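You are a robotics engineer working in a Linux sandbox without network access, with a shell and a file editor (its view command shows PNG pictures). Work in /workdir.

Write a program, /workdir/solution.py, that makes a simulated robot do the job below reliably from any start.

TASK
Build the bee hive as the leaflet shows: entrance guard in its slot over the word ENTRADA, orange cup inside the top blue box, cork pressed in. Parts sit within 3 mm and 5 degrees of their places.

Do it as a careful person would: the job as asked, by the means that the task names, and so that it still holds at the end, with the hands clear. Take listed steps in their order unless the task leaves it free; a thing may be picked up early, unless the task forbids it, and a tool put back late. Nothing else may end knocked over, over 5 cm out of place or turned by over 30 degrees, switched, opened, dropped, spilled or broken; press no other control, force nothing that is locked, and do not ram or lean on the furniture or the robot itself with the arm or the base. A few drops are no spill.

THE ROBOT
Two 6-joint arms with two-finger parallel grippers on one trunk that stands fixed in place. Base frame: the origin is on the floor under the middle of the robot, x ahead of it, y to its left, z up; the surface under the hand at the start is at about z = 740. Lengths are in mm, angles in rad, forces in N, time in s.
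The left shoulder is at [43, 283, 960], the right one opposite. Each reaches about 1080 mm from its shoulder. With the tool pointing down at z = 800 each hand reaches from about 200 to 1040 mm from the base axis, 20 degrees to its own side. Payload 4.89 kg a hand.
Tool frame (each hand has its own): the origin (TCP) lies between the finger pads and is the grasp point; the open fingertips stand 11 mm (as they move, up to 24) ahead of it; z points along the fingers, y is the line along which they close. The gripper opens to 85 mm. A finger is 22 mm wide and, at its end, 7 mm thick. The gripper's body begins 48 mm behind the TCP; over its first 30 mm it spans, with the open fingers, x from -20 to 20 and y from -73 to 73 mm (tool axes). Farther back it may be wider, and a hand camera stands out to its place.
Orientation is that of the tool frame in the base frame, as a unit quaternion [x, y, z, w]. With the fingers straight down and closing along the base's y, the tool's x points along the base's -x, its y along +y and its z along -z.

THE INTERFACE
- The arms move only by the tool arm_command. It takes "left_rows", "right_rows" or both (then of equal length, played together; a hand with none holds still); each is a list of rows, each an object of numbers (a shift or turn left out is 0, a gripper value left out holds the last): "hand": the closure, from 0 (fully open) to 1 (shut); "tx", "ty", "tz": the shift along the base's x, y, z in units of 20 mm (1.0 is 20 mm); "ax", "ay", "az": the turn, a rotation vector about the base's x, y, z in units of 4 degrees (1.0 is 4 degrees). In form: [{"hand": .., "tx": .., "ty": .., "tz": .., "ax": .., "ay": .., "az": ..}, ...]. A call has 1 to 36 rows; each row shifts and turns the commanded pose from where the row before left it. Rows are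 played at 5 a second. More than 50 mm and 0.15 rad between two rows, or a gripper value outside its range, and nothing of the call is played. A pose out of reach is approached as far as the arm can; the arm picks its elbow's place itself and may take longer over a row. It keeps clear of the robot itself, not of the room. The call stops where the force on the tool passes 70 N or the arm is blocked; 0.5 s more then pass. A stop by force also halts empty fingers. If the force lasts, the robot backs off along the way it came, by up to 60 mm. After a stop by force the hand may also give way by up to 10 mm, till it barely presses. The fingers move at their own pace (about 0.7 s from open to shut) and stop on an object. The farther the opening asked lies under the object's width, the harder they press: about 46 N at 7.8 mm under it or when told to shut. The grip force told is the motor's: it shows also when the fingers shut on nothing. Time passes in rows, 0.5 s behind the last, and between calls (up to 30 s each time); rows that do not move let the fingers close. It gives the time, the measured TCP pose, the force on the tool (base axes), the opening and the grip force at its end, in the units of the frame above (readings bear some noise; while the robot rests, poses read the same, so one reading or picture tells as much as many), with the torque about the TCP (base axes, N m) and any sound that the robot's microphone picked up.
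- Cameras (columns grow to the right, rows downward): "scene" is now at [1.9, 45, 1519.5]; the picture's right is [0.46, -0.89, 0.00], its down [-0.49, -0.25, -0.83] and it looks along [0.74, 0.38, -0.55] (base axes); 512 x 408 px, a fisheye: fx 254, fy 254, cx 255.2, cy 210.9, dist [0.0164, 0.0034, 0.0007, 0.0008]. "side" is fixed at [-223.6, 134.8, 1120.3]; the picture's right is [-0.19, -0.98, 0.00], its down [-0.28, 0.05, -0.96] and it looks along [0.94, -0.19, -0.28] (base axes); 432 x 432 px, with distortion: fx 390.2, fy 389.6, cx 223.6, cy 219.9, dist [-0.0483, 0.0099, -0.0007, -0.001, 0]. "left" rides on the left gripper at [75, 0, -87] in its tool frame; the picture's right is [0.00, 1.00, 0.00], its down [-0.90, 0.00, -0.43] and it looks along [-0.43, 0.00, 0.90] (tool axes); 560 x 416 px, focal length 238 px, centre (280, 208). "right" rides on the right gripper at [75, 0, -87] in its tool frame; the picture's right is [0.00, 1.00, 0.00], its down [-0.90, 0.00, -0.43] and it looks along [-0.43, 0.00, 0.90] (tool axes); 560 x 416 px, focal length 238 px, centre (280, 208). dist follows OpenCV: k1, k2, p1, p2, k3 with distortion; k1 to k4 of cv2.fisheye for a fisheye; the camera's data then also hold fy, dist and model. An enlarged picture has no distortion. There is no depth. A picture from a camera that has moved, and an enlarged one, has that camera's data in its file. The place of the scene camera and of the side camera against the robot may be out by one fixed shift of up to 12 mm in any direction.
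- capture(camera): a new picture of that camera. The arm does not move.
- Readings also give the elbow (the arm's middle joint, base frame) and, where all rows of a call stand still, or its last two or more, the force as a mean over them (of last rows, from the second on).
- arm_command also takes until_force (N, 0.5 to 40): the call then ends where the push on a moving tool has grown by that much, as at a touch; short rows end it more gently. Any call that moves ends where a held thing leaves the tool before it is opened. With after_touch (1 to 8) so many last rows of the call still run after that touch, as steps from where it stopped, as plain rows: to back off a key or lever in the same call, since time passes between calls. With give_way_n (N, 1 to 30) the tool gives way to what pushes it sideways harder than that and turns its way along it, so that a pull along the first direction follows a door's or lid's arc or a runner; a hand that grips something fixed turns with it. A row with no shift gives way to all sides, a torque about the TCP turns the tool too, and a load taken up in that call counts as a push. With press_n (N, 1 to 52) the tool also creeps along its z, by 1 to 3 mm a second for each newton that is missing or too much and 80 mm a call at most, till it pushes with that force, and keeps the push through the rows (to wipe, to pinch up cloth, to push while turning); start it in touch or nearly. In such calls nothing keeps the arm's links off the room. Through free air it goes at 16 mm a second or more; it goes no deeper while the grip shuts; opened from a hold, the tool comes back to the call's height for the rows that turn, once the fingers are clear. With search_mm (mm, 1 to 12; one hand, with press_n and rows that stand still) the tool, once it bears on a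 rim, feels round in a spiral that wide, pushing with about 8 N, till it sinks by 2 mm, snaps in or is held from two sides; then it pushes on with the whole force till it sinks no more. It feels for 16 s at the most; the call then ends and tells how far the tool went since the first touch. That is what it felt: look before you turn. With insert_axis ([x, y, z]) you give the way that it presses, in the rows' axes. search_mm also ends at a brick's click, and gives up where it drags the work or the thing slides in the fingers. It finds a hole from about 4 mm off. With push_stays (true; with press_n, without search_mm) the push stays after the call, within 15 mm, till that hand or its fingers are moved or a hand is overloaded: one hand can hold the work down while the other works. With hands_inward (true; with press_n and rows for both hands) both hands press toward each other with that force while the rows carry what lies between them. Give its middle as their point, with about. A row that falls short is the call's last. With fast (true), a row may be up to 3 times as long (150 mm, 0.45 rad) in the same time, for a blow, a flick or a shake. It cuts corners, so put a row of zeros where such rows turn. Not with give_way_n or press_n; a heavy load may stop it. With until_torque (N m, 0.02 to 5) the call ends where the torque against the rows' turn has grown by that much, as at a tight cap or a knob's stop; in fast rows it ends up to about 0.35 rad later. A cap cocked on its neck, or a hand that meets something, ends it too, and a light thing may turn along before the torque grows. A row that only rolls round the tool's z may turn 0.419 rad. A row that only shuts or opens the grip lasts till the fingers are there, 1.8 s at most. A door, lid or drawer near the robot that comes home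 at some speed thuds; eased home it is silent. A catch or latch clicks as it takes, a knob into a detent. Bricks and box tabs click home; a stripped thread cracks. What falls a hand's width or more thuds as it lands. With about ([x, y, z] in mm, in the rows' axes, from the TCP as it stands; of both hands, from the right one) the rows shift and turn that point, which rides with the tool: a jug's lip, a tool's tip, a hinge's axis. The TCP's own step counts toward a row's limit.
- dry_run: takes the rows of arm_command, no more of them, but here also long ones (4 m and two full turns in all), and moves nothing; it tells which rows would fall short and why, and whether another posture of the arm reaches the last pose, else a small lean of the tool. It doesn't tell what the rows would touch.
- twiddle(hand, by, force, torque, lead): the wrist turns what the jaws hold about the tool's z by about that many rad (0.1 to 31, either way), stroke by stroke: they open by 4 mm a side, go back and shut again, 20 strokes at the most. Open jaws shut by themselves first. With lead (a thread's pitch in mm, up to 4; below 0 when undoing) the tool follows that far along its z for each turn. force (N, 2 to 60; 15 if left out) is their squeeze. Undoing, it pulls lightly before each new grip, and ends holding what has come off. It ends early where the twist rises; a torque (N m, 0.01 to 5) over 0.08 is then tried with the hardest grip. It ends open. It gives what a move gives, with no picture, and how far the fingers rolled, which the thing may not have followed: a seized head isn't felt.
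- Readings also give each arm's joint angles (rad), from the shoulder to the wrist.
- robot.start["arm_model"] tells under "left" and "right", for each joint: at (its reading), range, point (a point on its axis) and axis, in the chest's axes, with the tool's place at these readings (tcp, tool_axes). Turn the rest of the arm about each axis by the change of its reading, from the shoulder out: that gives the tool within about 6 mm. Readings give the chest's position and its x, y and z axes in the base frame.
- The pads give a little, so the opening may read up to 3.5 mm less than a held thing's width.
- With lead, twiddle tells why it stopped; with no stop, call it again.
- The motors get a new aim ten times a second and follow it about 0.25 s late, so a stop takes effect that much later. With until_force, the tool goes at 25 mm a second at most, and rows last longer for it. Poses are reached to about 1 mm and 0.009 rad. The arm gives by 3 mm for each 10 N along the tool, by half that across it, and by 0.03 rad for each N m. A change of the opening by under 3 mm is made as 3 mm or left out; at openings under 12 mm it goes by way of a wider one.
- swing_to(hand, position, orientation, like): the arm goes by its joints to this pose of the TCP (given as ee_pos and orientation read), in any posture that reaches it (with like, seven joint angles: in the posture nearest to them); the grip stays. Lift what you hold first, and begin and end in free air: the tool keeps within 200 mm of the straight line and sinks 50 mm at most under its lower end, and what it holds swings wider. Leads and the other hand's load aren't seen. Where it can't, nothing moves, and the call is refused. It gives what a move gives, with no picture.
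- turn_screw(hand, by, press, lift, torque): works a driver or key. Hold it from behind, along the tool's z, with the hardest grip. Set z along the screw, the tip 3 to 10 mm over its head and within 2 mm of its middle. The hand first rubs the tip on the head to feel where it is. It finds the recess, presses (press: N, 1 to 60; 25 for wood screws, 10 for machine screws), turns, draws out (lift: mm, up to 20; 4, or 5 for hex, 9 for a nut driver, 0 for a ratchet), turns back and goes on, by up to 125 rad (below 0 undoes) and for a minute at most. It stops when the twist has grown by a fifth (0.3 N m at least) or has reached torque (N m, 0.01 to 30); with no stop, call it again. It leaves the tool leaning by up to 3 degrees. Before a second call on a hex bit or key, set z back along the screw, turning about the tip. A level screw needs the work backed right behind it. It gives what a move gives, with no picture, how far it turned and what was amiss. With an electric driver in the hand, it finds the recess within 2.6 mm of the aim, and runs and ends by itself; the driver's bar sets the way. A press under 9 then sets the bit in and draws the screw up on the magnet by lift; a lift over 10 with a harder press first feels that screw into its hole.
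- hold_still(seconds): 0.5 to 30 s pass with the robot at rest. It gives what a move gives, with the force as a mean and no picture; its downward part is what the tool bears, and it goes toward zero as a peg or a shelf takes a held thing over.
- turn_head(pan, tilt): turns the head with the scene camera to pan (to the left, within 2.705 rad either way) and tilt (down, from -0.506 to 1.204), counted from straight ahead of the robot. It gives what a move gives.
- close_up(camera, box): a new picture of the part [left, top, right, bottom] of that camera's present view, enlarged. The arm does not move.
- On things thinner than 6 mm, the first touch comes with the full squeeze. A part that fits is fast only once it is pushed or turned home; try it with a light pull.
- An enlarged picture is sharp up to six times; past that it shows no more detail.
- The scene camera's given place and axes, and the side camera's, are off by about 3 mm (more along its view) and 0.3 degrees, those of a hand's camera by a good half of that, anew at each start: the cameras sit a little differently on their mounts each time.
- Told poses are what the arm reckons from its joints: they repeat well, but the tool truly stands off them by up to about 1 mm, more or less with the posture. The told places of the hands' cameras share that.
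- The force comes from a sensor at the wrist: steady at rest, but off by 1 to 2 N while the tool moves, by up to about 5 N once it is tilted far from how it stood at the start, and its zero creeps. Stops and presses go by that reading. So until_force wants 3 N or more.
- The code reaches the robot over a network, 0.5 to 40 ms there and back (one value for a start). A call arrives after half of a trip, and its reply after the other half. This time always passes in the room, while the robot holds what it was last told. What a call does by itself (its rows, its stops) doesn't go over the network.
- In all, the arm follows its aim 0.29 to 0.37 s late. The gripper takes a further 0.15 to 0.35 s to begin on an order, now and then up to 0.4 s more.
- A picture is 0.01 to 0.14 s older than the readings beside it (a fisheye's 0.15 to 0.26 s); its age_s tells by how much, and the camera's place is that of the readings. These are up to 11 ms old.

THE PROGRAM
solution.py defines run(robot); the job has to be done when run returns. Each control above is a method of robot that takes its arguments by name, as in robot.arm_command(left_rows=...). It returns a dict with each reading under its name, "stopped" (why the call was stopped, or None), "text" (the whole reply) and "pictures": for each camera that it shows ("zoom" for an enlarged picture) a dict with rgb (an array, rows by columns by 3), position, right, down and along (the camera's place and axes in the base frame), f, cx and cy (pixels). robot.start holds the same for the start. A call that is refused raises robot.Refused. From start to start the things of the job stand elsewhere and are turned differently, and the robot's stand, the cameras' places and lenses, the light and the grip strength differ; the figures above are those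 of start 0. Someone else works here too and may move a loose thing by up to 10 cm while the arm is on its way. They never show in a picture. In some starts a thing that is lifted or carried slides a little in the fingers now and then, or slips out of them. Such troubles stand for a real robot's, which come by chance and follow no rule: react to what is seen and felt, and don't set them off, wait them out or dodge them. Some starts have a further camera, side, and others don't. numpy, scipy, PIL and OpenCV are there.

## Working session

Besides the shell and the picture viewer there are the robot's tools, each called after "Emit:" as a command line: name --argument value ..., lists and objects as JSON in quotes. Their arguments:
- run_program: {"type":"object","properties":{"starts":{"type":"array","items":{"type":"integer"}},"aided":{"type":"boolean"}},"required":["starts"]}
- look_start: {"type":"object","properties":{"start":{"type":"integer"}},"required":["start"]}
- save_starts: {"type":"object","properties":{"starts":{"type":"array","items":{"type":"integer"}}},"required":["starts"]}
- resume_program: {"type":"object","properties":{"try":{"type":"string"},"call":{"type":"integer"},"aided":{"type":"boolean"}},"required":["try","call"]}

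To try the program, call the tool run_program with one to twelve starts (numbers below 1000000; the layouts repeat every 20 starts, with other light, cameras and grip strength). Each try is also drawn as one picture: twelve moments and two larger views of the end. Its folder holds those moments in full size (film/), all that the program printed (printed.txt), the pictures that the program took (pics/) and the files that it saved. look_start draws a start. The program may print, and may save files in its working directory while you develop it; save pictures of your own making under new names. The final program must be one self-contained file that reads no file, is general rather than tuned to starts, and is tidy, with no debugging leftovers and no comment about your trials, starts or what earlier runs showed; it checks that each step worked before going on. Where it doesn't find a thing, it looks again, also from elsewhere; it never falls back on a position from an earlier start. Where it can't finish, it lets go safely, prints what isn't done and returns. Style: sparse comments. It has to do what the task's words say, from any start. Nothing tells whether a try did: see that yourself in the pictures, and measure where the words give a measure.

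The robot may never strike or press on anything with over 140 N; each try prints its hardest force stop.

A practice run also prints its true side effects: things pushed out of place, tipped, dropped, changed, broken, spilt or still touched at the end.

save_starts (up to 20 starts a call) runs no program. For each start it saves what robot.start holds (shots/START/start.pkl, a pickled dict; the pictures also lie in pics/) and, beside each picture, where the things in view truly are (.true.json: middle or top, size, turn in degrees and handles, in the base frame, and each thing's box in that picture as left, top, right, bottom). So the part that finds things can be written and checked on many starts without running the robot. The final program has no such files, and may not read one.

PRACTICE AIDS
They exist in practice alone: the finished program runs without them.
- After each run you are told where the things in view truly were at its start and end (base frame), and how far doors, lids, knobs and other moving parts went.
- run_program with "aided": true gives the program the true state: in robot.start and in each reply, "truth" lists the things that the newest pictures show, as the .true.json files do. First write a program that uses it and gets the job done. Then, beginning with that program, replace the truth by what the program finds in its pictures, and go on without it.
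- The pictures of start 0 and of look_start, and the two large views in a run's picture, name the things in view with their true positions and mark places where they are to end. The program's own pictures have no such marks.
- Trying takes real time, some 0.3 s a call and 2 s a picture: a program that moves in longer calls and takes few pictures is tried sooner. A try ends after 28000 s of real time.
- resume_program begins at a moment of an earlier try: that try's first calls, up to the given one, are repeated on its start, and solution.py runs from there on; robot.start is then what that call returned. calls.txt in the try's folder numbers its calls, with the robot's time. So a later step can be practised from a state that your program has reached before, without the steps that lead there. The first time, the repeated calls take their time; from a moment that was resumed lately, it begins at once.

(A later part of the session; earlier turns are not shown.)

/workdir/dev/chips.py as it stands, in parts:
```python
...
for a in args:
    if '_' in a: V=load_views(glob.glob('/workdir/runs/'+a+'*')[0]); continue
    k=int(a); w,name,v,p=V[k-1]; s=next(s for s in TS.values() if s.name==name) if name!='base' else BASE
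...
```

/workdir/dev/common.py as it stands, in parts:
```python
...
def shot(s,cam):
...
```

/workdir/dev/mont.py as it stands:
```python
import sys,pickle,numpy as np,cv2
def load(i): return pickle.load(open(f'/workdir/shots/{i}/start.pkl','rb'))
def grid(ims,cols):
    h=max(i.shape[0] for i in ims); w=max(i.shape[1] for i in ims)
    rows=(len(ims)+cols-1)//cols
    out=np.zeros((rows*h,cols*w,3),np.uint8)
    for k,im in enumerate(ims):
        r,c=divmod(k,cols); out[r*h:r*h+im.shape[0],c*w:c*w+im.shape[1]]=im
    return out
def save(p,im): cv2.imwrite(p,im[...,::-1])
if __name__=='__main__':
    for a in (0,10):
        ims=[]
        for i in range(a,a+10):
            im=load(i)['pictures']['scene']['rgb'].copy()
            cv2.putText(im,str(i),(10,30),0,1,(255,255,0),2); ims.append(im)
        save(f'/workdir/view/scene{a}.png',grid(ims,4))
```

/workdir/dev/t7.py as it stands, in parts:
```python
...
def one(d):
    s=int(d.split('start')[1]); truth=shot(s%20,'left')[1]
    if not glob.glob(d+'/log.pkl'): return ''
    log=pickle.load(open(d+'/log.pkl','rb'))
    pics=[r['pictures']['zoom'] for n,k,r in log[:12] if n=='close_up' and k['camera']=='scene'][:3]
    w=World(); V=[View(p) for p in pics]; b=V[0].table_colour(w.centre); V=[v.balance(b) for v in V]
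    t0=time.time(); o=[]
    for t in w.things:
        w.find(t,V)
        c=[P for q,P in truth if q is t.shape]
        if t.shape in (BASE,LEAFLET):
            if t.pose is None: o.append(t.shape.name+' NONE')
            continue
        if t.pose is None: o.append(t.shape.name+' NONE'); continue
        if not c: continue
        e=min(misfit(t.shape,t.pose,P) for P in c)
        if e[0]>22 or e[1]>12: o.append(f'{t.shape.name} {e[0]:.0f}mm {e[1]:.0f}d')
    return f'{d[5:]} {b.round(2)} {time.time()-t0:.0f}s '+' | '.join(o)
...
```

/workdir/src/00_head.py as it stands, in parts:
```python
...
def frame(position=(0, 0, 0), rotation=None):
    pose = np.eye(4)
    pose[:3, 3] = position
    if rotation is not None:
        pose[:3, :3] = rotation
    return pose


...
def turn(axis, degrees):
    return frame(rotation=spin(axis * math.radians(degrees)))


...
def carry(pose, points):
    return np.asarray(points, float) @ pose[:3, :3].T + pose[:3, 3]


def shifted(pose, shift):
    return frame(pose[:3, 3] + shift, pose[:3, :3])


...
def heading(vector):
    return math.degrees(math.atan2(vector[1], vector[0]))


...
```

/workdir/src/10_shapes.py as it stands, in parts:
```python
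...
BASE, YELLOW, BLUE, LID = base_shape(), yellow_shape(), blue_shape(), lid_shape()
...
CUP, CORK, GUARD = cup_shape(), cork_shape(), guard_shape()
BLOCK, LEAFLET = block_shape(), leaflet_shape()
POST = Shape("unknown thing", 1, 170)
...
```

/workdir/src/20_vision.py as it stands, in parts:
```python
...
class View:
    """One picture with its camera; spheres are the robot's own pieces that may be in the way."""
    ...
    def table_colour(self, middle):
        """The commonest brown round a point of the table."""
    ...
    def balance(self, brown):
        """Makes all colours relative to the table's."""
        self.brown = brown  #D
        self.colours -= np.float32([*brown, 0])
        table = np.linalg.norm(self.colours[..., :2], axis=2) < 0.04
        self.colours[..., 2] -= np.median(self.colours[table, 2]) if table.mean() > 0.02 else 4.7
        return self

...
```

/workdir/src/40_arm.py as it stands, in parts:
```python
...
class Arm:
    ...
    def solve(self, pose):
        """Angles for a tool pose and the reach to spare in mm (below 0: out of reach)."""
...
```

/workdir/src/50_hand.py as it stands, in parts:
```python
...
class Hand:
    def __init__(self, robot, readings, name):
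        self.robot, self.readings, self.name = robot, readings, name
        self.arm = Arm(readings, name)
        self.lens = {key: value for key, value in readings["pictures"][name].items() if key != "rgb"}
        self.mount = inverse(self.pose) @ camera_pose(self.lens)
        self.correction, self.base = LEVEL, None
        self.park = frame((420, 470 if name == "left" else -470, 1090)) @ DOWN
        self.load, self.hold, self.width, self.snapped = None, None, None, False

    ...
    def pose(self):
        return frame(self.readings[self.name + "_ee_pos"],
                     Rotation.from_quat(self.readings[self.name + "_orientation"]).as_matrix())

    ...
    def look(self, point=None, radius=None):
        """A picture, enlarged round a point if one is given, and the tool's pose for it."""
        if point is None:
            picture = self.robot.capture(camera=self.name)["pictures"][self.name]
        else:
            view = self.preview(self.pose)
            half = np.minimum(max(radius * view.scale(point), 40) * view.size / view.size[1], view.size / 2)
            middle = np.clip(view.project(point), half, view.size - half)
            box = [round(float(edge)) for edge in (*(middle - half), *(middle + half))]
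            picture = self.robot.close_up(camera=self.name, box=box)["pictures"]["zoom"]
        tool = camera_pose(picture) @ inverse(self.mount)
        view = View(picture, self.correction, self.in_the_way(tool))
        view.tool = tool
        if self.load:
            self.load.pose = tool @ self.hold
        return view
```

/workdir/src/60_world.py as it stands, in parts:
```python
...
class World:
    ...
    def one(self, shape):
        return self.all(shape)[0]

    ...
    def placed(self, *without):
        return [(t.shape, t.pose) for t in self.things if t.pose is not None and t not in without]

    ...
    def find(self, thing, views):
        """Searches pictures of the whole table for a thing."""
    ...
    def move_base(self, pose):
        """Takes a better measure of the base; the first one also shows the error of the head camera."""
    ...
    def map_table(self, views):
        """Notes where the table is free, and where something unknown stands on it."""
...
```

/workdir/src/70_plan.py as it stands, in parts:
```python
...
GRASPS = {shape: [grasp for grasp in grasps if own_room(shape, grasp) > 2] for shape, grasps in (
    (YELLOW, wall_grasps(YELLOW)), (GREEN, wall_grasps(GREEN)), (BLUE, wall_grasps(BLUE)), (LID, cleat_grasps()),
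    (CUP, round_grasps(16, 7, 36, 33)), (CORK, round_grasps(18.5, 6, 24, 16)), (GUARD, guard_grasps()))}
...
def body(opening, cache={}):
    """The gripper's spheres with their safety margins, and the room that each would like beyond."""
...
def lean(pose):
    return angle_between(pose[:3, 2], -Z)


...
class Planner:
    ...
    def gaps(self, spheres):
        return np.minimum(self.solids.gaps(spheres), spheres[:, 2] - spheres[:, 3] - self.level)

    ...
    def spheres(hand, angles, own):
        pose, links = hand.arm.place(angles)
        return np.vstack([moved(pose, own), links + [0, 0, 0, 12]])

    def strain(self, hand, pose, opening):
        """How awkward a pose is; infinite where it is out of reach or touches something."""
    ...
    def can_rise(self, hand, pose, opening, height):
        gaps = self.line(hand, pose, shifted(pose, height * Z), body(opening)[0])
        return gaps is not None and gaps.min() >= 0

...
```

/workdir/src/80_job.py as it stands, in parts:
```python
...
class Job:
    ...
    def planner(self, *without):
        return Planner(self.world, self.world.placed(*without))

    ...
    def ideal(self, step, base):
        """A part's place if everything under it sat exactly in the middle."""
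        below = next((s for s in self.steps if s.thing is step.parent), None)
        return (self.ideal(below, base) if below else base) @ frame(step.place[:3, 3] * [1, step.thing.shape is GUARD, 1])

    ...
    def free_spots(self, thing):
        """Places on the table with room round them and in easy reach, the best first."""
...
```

Emit:
run_program --starts '[60,61,62,63,64,66]'

```text
start 60: the program ran to its end; ended at 1297 s after 444 calls; force stops 0; side effects: none; picture: runs/020_start60/film.png
truly, at the start (base frame, mm): entrance guard middle [448.0, 289.0, 753.0], turned 162.0 degrees; brood box middle [626.0, 158.0, 766.0], turned -73.0 degrees; upper brood box middle [863.0, -48.0, 766.0], turned -51.0 degrees; honey super middle [473.0, 67.0, 761.0], turned -130.0 degrees; honey super middle [723.0, -198.0, 761.0], turned 154.0 degrees; feeder cup middle [396.0, 150.0, 753.0], turned -41.0 degrees; hive lid middle [888.0, -319.0, 760.0], turned 168.0 degrees; vent cork middle [551.0, -73.0, 754.0], turned 122.0 degrees; leaflet middle [847.0, 249.0, 873.0], turned -42.0 degrees; parts block middle [516.0, 241.0, 748.0], turned -45.0 degrees
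truly, at the end (base frame, mm): entrance guard middle [637.0, -55.0, 799.0], turned -44.0 degrees; brood box middle [686.0, -6.0, 791.0], turned -44.0 degrees; upper brood box middle [692.0, -1.0, 843.0], turned -41.0 degrees; honey super middle [473.0, 67.0, 761.0], turned -130.0 degrees; honey super middle [723.0, -198.0, 761.0], turned 154.0 degrees; feeder cup middle [396.0, 150.0, 753.0], turned -41.0 degrees; hive lid middle [888.0, -319.0, 760.0], turned 168.0 degrees; vent cork middle [551.0, -73.0, 754.0], turned 122.0 degrees; parts block middle [516.0, 241.0, 748.0], turned -45.0 degrees
yellow box: let go on purpose
yellow box: in its place
guard: let go on purpose
guard: in its place
green box: let go on purpose
green box: the yellow box is not where it was
yellow box: it is nowhere to be seen
yellow box: it is nowhere to be seen
yellow box: it is nowhere to be seen
yellow box: it is nowhere to be seen
Stopped: the yellow box could not be put in its place
Not done: yellow box, green box, blue box, blue box, cup, lid, cork

start 61: the program ran to its end; ended at 791 s after 417 calls; force stops 0; side effects: none; picture: runs/020_start61/film.png
truly, at the start (base frame, mm): entrance guard middle [660.0, 308.0, 753.0], turned -94.0 degrees; brood box middle [861.0, 125.0, 766.0], turned -90.0 degrees; upper brood box middle [879.0, -177.0, 766.0], turned -12.0 degrees; honey super middle [677.0, 135.0, 761.0], turned -151.0 degrees; honey super middle [673.0, -290.0, 761.0], turned -9.0 degrees; feeder cup middle [914.0, -44.0, 753.0], turned -54.0 degrees; hive lid middle [904.0, -342.0, 760.0], turned 178.0 degrees; vent cork middle [992.0, 248.0, 754.0], turned 63.0 degrees; parts block middle [835.0, 255.0, 748.0], turned -90.0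 degrees; feeder bottle middle [830.0, -645.0, 822.0], turned 180.0 degrees
truly, at the end (base frame, mm): entrance guard middle [712.0, -40.0, 799.0], turned -90.0 degrees; brood box middle [781.0, -40.0, 791.0], turned -90.0 degrees; upper brood box middle [785.0, -40.0, 836.0], turned -90.0 degrees; honey super middle [786.0, -40.0, 911.0], turned -90.0 degrees; honey super middle [786.0, -41.0, 876.0], turned -90.0 degrees; feeder cup middle [787.0, -41.0, 908.0], turned 154.0 degrees; hive lid middle [786.0, -41.0, 945.0], turned -90.0 degrees; vent cork middle [786.0, -41.0, 951.0], turned -3.0 degrees
yellow box: in its place
guard: stopped on the way
guard: in its place
green box: in its place
blue box: let go on purpose
blue box: in its place
blue box: in its place
cup: let go on purpose
cup: in its place
lid: it did not come up
lid: in its place
cork: let go on purpose
cork: in its place

start 62: the program ran to its end; ended at 217 s after 108 calls; force stops 0; side effects: none; picture: runs/020_start62/film.png
truly, at the start (base frame, mm): entrance guard middle [913.0, 57.0, 753.0], turned -162.0 degrees; brood box middle [856.0, 176.0, 766.0], turned -100.0 degrees; upper brood box middle [865.0, -144.0, 766.0], turned -70.0 degrees; honey super middle [671.0, 195.0, 761.0], turned -89.0 degrees; honey super middle [671.0, -145.0, 761.0], turned -100.0 degrees; feeder cup middle [622.0, 6.0, 753.0], turned -115.0 degrees; hive lid middle [738.0, -336.0, 760.0], turned 52.0 degrees; vent cork middle [633.0, 59.0, 754.0], turned 100.0 degrees; feeder bottle middle [830.0, -595.0, 822.0], turned 180.0 degrees; perch ring middle [705.0, -730.0, 747.0], turned -90.0 degrees; parts block middle [835.0, 305.0, 748.0], turned -90.0 degrees
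truly, at the end (base frame, mm): entrance guard middle [664.0, 0.0, 750.0], turned 0.0 degrees; brood box middle [781.0, 10.0, 791.0], turned -90.0 degrees; upper brood box middle [865.0, -144.0, 766.0], turned -70.0 degrees; honey super middle [671.0, 195.0, 761.0], turned -89.0 degrees; honey super middle [671.0, -145.0, 761.0], turned -100.0 degrees; feeder cup middle [616.0, 5.0, 753.0], turned -110.0 degrees; hive lid middle [738.0, -336.0, 760.0], turned 52.0 degrees; vent cork middle [633.0, 59.0, 754.0], turned 100.0 degrees
yellow box: in its place
guard: let go on purpose
guard: no way to take it
guard: no way to take it
guard: no way to take it
guard: no way to take it
guard: no way to take it
Stopped: the guard could not be put in its place
Not done: guard, green box, blue box, blue box, cup, lid, cork

start 63: the program ran to its end; ended at 248 s after 119 calls; force stops 0; side effects: none; picture: runs/020_start63/film.png
truly, at the start (base frame, mm): entrance guard middle [679.0, 442.0, 753.0], turned 19.0 degrees; brood box middle [898.0, 226.0, 766.0], turned -14.0 degrees; upper brood box middle [934.0, -90.0, 766.0], turned 13.0 degrees; honey super middle [737.0, 253.0, 761.0], turned -173.0 degrees; honey super middle [749.0, -188.0, 761.0], turned 1.0 degrees; feeder cup middle [677.0, 386.0, 753.0], turned 27.0 degrees; hive lid middle [895.0, -364.0, 760.0], turned 165.0 degrees; vent cork middle [658.0, 91.0, 754.0], turned -8.0 degrees; parts block middle [885.0, 355.0, 748.0], turned -90.0 degrees; feeder bottle middle [880.0, -545.0, 822.0], turned 180.0 degrees
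truly, at the end (base frame, mm): entrance guard middle [762.0, 59.0, 799.0], turned -90.0 degrees; brood box middle [831.0, 60.0, 791.0], turned -90.0 degrees; upper brood box middle [979.0, -145.0, 766.0], turned 28.0 degrees; honey super middle [737.0, 253.0, 761.0], turned -173.0 degrees; honey super middle [749.0, -188.0, 761.0], turned 1.0 degrees; feeder cup middle [677.0, 386.0, 753.0], turned 27.0 degrees; hive lid middle [895.0, -364.0, 760.0], turned 165.0 degrees; vent cork middle [658.0, 91.0, 754.0], turned -8.0 degrees
yellow box: let go on purpose
yellow box: in its place
guard: in its place
green box: let go on purpose
green box: no way to take it
green box: no way to take it
green box: no way to take it
green box: no way to take it
green box: no way to take it
Stopped: the green box could not be put in its place
Not done: green box, blue box, blue box, cup, lid, cork

start 64: the program ran to its end; ended at 684 s after 388 calls; force stops 0; side effects: none; picture: runs/020_start64/film.png
truly, at the start (base frame, mm): entrance guard middle [781.0, 224.0, 753.0], turned 58.0 degrees; brood box middle [912.0, 35.0, 766.0], turned -91.0 degrees; upper brood box middle [907.0, -283.0, 766.0], turned 167.0 degrees; honey super middle [717.0, -1.0, 761.0], turned 10.0 degrees; honey super middle [734.0, -284.0, 761.0], turned -109.0 degrees; feeder cup middle [705.0, 152.0, 753.0], turned 66.0 degrees; hive lid middle [946.0, -482.0, 760.0], turned -26.0 degrees; vent cork middle [661.0, -167.0, 754.0], turned -6.0 degrees; feeder bottle middle [880.0, -745.0, 822.0], turned -180.0 degrees
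truly, at the end (base frame, mm): entrance guard middle [762.0, -139.0, 799.0], turned -90.0 degrees; brood box middle [831.0, -139.0, 791.0], turned -90.0 degrees; upper brood box middle [835.0, -140.0, 836.0], turned 90.0 degrees; honey super middle [836.0, -140.0, 911.0], turned 90.0 degrees; honey super middle [836.0, -141.0, 876.0], turned -90.0 degrees; feeder cup middle [836.0, -140.0, 908.0], turned 80.0 degrees; hive lid middle [835.0, -140.0, 945.0], turned 90.0 degrees; vent cork middle [835.0, -140.0, 951.0], turned 21.0 degrees
guard: it could not be taken
yellow box: let go on purpose
yellow box: in its place
guard: in its place
green box: in its place
blue box: in its place
blue box: in its place
cup: in its place
lid: let go on purpose
lid: in its place
cork: in its place

start 66: the program ran to its end; ended at 585 s after 298 calls; force stops 0; side effects: none; picture: runs/020_start66/film.png
truly, at the start (base frame, mm): entrance guard middle [606.0, 227.0, 753.0], turned -96.0 degrees; brood box middle [825.0, 80.0, 766.0], turned -79.0 degrees; upper brood box middle [800.0, -254.0, 766.0], turned -79.0 degrees; honey super middle [643.0, 68.0, 761.0], turned -95.0 degrees; honey super middle [606.0, -419.0, 761.0], turned 178.0 degrees; feeder cup middle [637.0, 303.0, 753.0], turned -61.0 degrees; hive lid middle [833.0, -428.0, 760.0], turned -171.0 degrees; vent cork middle [884.0, 222.0, 754.0], turned -120.0 degrees; feeder bottle middle [780.0, -695.0, 822.0], turned 180.0 degrees; parts block middle [785.0, 205.0, 748.0], turned -90.0 degrees; perch ring middle [655.0, -830.0, 747.0], turned -90.0 degrees
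truly, at the end (base frame, mm): entrance guard middle [662.0, -89.0, 799.0], turned -91.0 degrees; brood box middle [731.0, -90.0, 791.0], turned -90.0 degrees; upper brood box middle [735.0, -90.0, 836.0], turned -90.0 degrees; honey super middle [735.0, -90.0, 876.0], turned -90.0 degrees; honey super middle [735.0, -91.0, 911.0], turned -90.0 degrees; feeder cup middle [735.0, -91.0, 908.0], turned -107.0 degrees; hive lid middle [735.0, -91.0, 945.0], turned -90.0 degrees; vent cork middle [865.0, 235.0, 752.0], turned -126.0 degrees
yellow box: let go on purpose
yellow box: in its place
guard: let go on purpose
guard: in its place
green box: in its place
blue box: in its place
blue box: in its place
cup: in its place
lid: let go on purpose
lid: in its place
cork: stopped on the way
cork: no way to take it
cork: no way to take it
cork: no way to take it
cork: no way to take it
cork: no way to take it
Stopped: the cork could not be put in its place
Not done: cork
```

```bash
cd /workdir && echo 60; grep -A9 "DROP green" runs/020_start60/trace.txt | cut -c1-170; echo 62; grep -A7 "DROP guard" runs/020_start62/trace.txt | cut -c1-170; echo 63; grep -A4 "DROP green" runs/020_start63/trace.txt | cut -c1-170; echo 66; grep -B3 -A7 "STOP" runs/020_start66/trace.txt | cut -c1-170; echo 64; grep -B14 "could not be taken" runs/020_start64/trace.txt | cut -c1-170
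```

```text
60
c145 54s DROP green box 1.62 [708.24, -3.69, 868.09]
c145 54s TROUBLE green box let go on purpose
c150 63s #66 spot green box [[694.6, 0.3, 816.0] yaw -40.5 tilt 4.6 e0.99 c1.00 s1.00 m67] d[-15.7, 3.6, -0.4] w[7.4, 1.1, -174.8]
c150 63s #67 spot blue box [[723.6, -196.9, 739.1] yaw 154.1 tilt 0.1 e0.99 c1.00 s0.89 m96] d[-0.4, 0.8, -0.2] w[0.0, -0.0, -0.1]
c150 63s #68 spot lid [[888.2, -316.6, 740.2] yaw 167.8 tilt 0.0 e1.00 c0.88 s0.86 m56] d[3.9, -1.5, 0.2] w[-0.0, -0.0, -0.0]
c150 63s #69 spot parts block [[516.8, 241.4, 740.2] yaw -44.8 tilt 0.0 e0.99 c0.84 s1.00 m48] d[0.3, 0.6, 0.0] w[0.0, 0.0, 0.1]
c150 63s plan green box [left cost 0.2 later None drop 0.0 place lean 0 cam 135 at [690.0, -2.0, 809.0]] from [695.0, 0.0, 816.0] lean 5
c153 63s #70 fixed yellow box [[689.3, -3.2, 764.5] yaw -44.7 tilt 0.1 e0.87 c0.00 s0.31 m-99 r6] d[0.1, -0.5, 0.5] w[0.0, 0.0, 0.2]
c153 63s TROUBLE green box the yellow box is not where it was
c156 64s #71 spot yellow box [[691.3, -1.1, 768.0] yaw -45.4 tilt 2.1 e0.69 c0.08 s0.40 m-99 r6] d[1.7, 0.7, 3.9] w[1.9, -0.9, -0.5]
62
c90 40s DROP guard 1.58 [738.34, 39.61, 876.31]
c90 40s TROUBLE guard let go on purpose
c94 42s #39 spot guard [[664.0, -21.1, 742.1] yaw -0.1 tilt 90.0 e0.98 c0.87 s1.00 m25] d[-74.3, -38.7, -96.5] w[-72.5, 69.8, 66.4]
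c95 42s #40 spot guard [[663.9, -21.0, 741.6] yaw -0.4 tilt 90.0 e0.97 c0.85 s1.00 m43] d[-74.3, -38.6, -97.0] w[-72.4, 69.9, 66.2]
c95 42s #41 spot green box [[865.1, -142.4, 739.5] yaw 110.4 tilt 0.0 e0.98 c1.00 s1.00 m77] d[-5.3, 0.2, -0.5] w[0.0, -0.0, 0.3]
c95 42s #42 spot blue box [[670.4, 196.4, 739.8] yaw 91.3 tilt 0.1 e0.98 c1.00 s1.00 m96] d[-1.6, -0.3, 0.1] w[0.0, -0.0, 0.3]
c95 42s #43 spot cup [[616.2, 6.1, 740.1] yaw -0.1 tilt 0.0 e0.93 c0.95 s0.98 m24] d[-5.6, -0.6, 0.1] w[-0.0, 0.0, -0.1]
c95 42s #44 spot cork [[632.4, 59.9, 739.7] yaw -0.0 tilt 0.0 e0.91 c0.97 s1.00 m12] d[-0.7, -0.5, -0.2] w[0.0, -0.0, 0.0]
63
c106 42s DROP green box -0.43 [910.37, -16.67, 876.16]
c106 42s TROUBLE green box let go on purpose
c110 48s #49 spot green box [[979.9, -144.1, 790.6] yaw 27.8 tilt 179.2 e0.96 c1.00 s1.00 m37] d[69.6, -127.8, -76.0] w[142.5, 105.0, -0.9]
c110 48s #50 spot blue box [[738.1, 254.5, 739.2] yaw 7.2 tilt 0.1 e0.99 c1.00 s0.86 m83] d[1.8, 0.9, 0.1] w[0.0, 0.0, -0.1]
c110 48s plan green box None from [980.0, -144.0, 791.0]
66
c276 56s #96 between cork [[883.8, 221.6, 739.9] yaw 0.0 tilt 0.0 e0.95 c0.92 s1.00 m30] d[-0.2, -0.1, 0.7] w[0.0, -0.0, -0.0]
c277 56s grip 23.40 56.10 [0.0, -0.3, 0.0]
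c279 56s #97 held cork [[883.6, 220.8, 759.7] yaw 0.0 tilt 0.1 e0.89 c0.69 s0.91 m22] d[0.0, -0.7, 0.2] w[-0.1, -0.1, 0.0]
c280 57s STOP left stopped in row 2 (left hand): the held thing left the tool; the commanded pose is now the measured one [0.0, 0.0, -0.1] [883.4, 221.4, 851.9] 529.10
c280 57s TROUBLE cork stopped on the way
c284 59s #98 spot cork [[875.1, 227.4, 752.0] yaw -125.5 tilt 90.0 e0.81 c0.87 s1.00 m9] d[-19.5, 14.9, -1.2] w[48.6, -94.5, -94.6]
c285 60s #99 spot cork [[874.8, 227.4, 751.1] yaw -126.4 tilt 90.0 e0.84 c0.93 s1.00 m21] d[-19.7, 15.1, -2.1] w[48.0, -95.1, -95.2]
c285 60s #100 spot parts block [[784.1, 205.1, 740.3] yaw -90.3 tilt 0.0 e0.80 c0.38 s1.00 m27] d[0.8, 0.7, 0.3] w[0.0, 0.0, -0.3]
c285 64s plan cork None from [875.0, 228.0, 751.0]
c285 64s TROUBLE cork no way to take it
c287 67s #101 spot cork [[874.9, 227.1, 752.0] yaw -126.4 tilt 90.0 e0.85 c0.82 s1.00 m10] d[0.1, -0.4, 1.5] w[-0.0, -0.0, -0.0]
64
c33 30s #14 spot guard [[764.3, 234.6, 740.4] yaw 58.1 tilt 37.8 e0.87 c0.88 s0.53 m19] d[-0.2, -0.5, 0.0] w[0.0, -0.0, 0.6]
c34 30s #15 spot guard [[764.3, 234.9, 740.4] yaw 57.4 tilt 37.8 e0.96 c0.98 s0.51 m30] d[-0.2, -0.4, 0.0] w[-0.0, -0.0, -0.0]
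c37 31s plan guard [left cost 11.6 later 2.24671370369411 drop 0.0 place lean 56 cam -122 at [713.0, -450.0, 741.0]] from [764.0, 235.0, 740.0] lean 56
c40 31s #16 spot guard [[760.5, 239.0, 741.2] yaw 58.1 tilt 38.0 e0.84 c0.80 s0.44 m13] d[-3.7, 4.2, 0.7] w[0.1, 0.2, 0.6]
c41 32s #17 spot guard [[760.6, 239.2, 741.1] yaw 57.4 tilt 38.0 e0.92 c0.91 s0.44 m21] d[-3.7, 4.3, 0.6] w[0.1, 0.2, 0.0]
c44 33s plan guard [left cost 11.4 later 2.24671370369411 drop 0.0 place lean 56 cam -122 at [713.0, -450.0, 741.0]] from [761.0, 239.0, 741.0] lean 56
c47 33s #18 spot guard [[759.6, 240.4, 740.9] yaw 57.9 tilt 37.9 e0.88 c0.96 s0.51 m19] d[-0.9, 1.2, -0.0] w[-0.0, -0.0, 0.3]
c48 33s #19 spot guard [[759.6, 240.6, 740.8] yaw 57.4 tilt 37.9 e0.97 c0.86 s0.51 m30] d[-1.0, 1.3, -0.1] w[-0.0, -0.0, -0.1]
c51 34s plan guard [left cost 11.4 later 2.24671370369411 drop 0.0 place lean 56 cam -122 at [713.0, -450.0, 741.0]] from [760.0, 241.0, 741.0] lean 56
c54 34s #20 spot guard [[756.9, 244.7, 740.7] yaw 57.2 tilt 37.8 e0.87 c0.87 s0.47 m15] d[-2.7, 4.0, -0.1] w[0.0, 0.0, -0.3]
c55 35s #21 spot guard [[757.0, 245.0, 740.6] yaw 56.5 tilt 37.8 e0.98 c0.93 s0.46 m25] d[-2.7, 4.1, -0.1] w[-0.0, -0.0, -1.0]
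c58 37s plan guard [right cost 10.4 later 2.3194321848279316 drop 0.0 place lean 56 cam 58 at [743.0, -540.0, 741.0]] from [757.0, 245.0, 741.0] lean 56
c63 37s #22 spot guard [[754.7, 248.8, 740.5] yaw 55.8 tilt 37.8 e0.95 c0.91 s1.00 m39] d[-2.3, 3.7, 0.0] w[0.0, 0.0, -0.7]
c64 38s #23 spot guard [[754.8, 249.0, 740.5] yaw 55.8 tilt 37.9 e0.96 c0.94 s1.00 m49] d[-2.2, 3.9, -0.0] w[0.1, 0.1, -0.7]
c67 38s TROUBLE guard it could not be taken
```

```bash
cd /workdir && cat >> dev/common.py <<'E'
def offline(run):
    """A Job with the world as the head saw it at the start of a run, snapped to the true places."""
    import os
    d=glob.glob('/workdir/runs/'+run+'*')[0]; s=int(d.split('start')[1]); log=pickle.load(open(d+'/log.pkl','rb'))
    class R: start=log[0][2]; Refused=KeyError
    job=Job(R); w=job.world; cache=f'/workdir/view/world{s%20}.pkl'
    if not os.path.exists(cache):
        pics=[r['pictures']['zoom'] for n,k,r in log[:12] if n=='close_up' and k['camera']=='scene'][:3]
        V=[View(p) for p in pics]; b=V[0].table_colour(w.centre); V=[v.balance(b) for v in V]
        for t in w.things: w.find(t,V)
        w.map_table(V)
        truth=shot(s%20,'left')[1]; Y0=next(P for q,P in truth if q is YELLOW)
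        w.move_base(shifted(job.base.pose,Y0[:3,3]-w.one(YELLOW).pose[:3,3]))
        job.base.pose=frame(np.r_[job.base.pose[:2,3],740])@turn(Z,heading(job.base.pose[:3,0]))
        for t in w.things:
            c=[P for q,P in truth if q is t.shape]
            if c and t.shape is not LEAFLET: t.pose=min(c,key=lambda P:np.linalg.norm(P[:3,3]-t.pose[:3,3]))
        pickle.dump(([t.pose for t in w.things],[p for _,p in w.posts],w.ground,w.brink),open(cache,'wb'))
    poses,posts,w.ground,w.brink=pickle.load(open(cache,'rb')); w.posts=[(POST,p) for p in posts]
    for t,p in zip(w.things,poses): t.pose=p
    for h in job.hands: h.base=job.base.pose
    job.base.seen_by=job.hands[0]; return job
def advance(job,n):
    for s in job.steps[:n]: s.thing.pose=job.ideal(s,job.base.pose); s.thing.placed=True; s.thing.seen_by=job.hands[0]
    job.current=job.steps[n]; return job.current
def topview(job,extra=()):
    im=np.full((700,1100,3),255,np.uint8); T=lambda p:(int(600-p[1]*.8),int(1000-p[0]*.8))
    for p in job.world.brink: cv2.circle(im,T(p),1,(150,150,150),-1)
    for _,p in job.world.posts: cv2.circle(im,T(p[:3,3]),3,(0,0,0),-1)
    for s,P in job.world.placed():
        for p in carry(P,s.points): cv2.circle(im,T(p),1,(200,0,0) if not s.small else (0,0,255),-1)
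    for p in extra: cv2.circle(im,T(p),3,(0,180,0),-1)
    return im
E
cat > dev/x1.py <<'E'
exec(open('/workdir/dev/common.py').read())
job=offline('020_start66'); st=advance(job,7); t=st.thing
t.pose=frame((875,227.4,751.3))@turn(Z,-126.4)@turn(X,90)
print('leaflet',job.world.one(LEAFLET).pose[:3,3],t.middle)
pl=job.planner(t)
for h in job.hands:
    ok=[(round(pl.strain(h,t.pose@g.pose,g.opening),1),round(lean(t.pose@g.pose)),pl.can_rise(h,t.pose@g.pose,g.opening,60)) for g in GRASPS[CORK] if pl.strain(h,t.pose@g.pose,g.opening)<99]
    print(h.name,ok[:12])
    print([(round(lean(P)),round(heading(P[:3,0])),round(h.arm.solve(P)[1]),pl.gaps(pl.spheres(h,h.arm.solve(P)[0],body(g.opening)[0])).min().round(1),pl.gaps(pl.spheres(h,h.arm.solve(P)[0],body(g.opening)[0])).argmin()) for g in GRASPS[CORK] for P in [t.pose@g.pose] if lean(P)<5])
cv2.imwrite('view/a.png',topview(job,job.free_spots(t)[:6]))
job=offline('020_start64'); st=job.steps[1]; job.current=job.steps[0]; t=st.thing; pl=job.planner(t); h=job.hands[0]
print('leaflet',job.world.one(LEAFLET).pose[:3,3],t.middle,len(body(56)[0]))
print([(round(lean(P)),round(heading(P[:3,0])),round(h.arm.solve(P)[1]),float(pl.gaps(pl.spheres(h,h.arm.solve(P)[0],body(g.opening)[0])).min().round(1)),int(pl.gaps(pl.spheres(h,h.arm.solve(P)[0],body(g.opening)[0])).argmin())) for g in GRASPS[GUARD][:20] for P in [t.pose@g.pose] if lean(P)<62])
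E
python3 dev/x1.py
```

```text
leaflet [1024.53352002  -89.7229637   740.        ] [863.73148684 235.70786441 751.3       ]
left []
[(0, 144, 106, np.float64(-5.6), np.int64(14)), (0, -36, 106, np.float64(-5.6), np.int64(11))]
right []
[(0, 144, -112, np.float64(-19.4), np.int64(85)), (0, -36, -112, np.float64(-19.4), np.int64(85))]
leaflet [1122.34236217 -118.28221576  740.        ] [775.65383185 227.34065663 757.9252918 ] 80
[(58, -32, -84, -21.1, 78), (48, -32, -44, -2.0, 78), (38, -32, 0, 18.6, 6), (28, -32, 45, 20.3, 6), (19, -32, 88, 21.9, 6), (10, -32, 130, 23.3, 6), (0, -32, 158, 24.7, 0), (12, -32, 171, 23.0, 0), (58, 148, -84, 4.6, 37), (48, 148, -44, 14.3, 0), (38, 148, 0, 18.6, 0), (28, 148, 45, 20.3, 0), (19, 148, 88, 21.9, 0), (10, 148, 130, 23.3, 1), (0, 148, 177, 24.7, 0), (12, 148, 231, 23.0, 6)]
```

View /workdir/view/a.png

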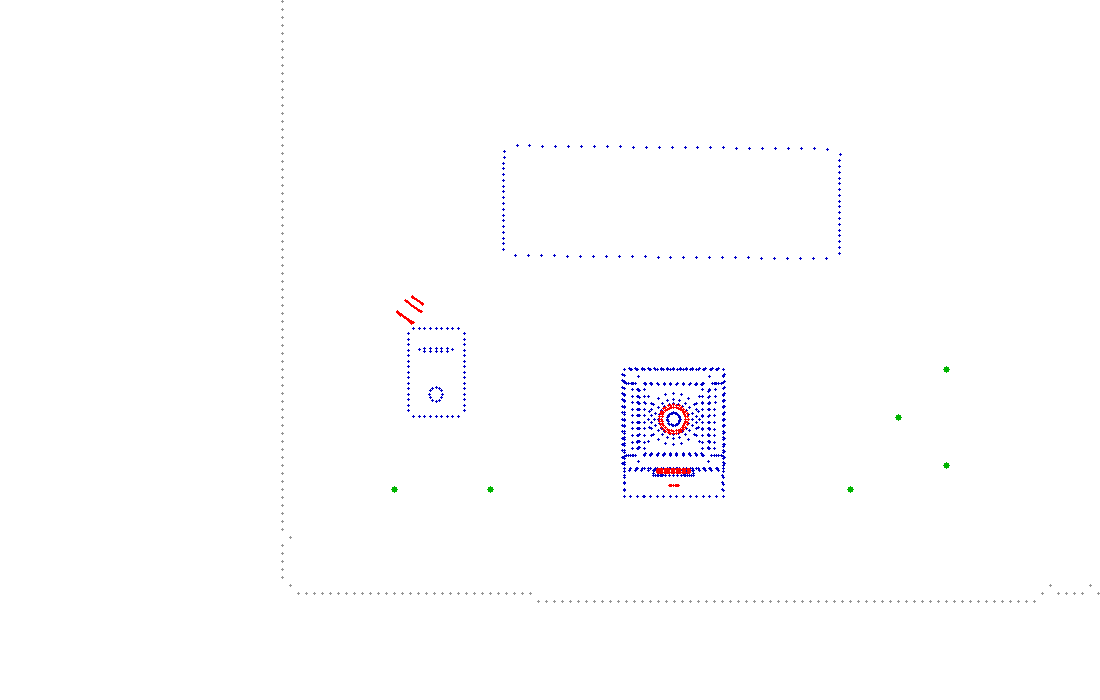

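```bash
cd /workdir && ls && wc -l src/* && cat dev/build.sh
```

```text
__pycache__
backup
dev
pics
runs
shots
solution.py
src
start0
view
    74 src/00_head.py
   350 src/10_shapes.py
   375 src/20_vision.py
    90 src/40_arm.py
    87 src/50_hand.py
   106 src/60_world.py
   243 src/70_plan.py
   647 src/80_job.py
   111 src/90_debug.py
  2083 total
#!/bin/bash
# build.sh [final | 'python dict of practice drops']: concatenates src into solution.py; "final" strips the trace lines
cd /workdir
if [ "$1" = final ]; then cat src/[0-8]*.py | grep -v '#D$' > solution.py; else cat src/[0-9]*.py > solution.py; [ -n "$1" ] && echo "_DROPS.update($1)" >> solution.py; fi
python3 -m py_compile solution.py && wc -l solution.py
```

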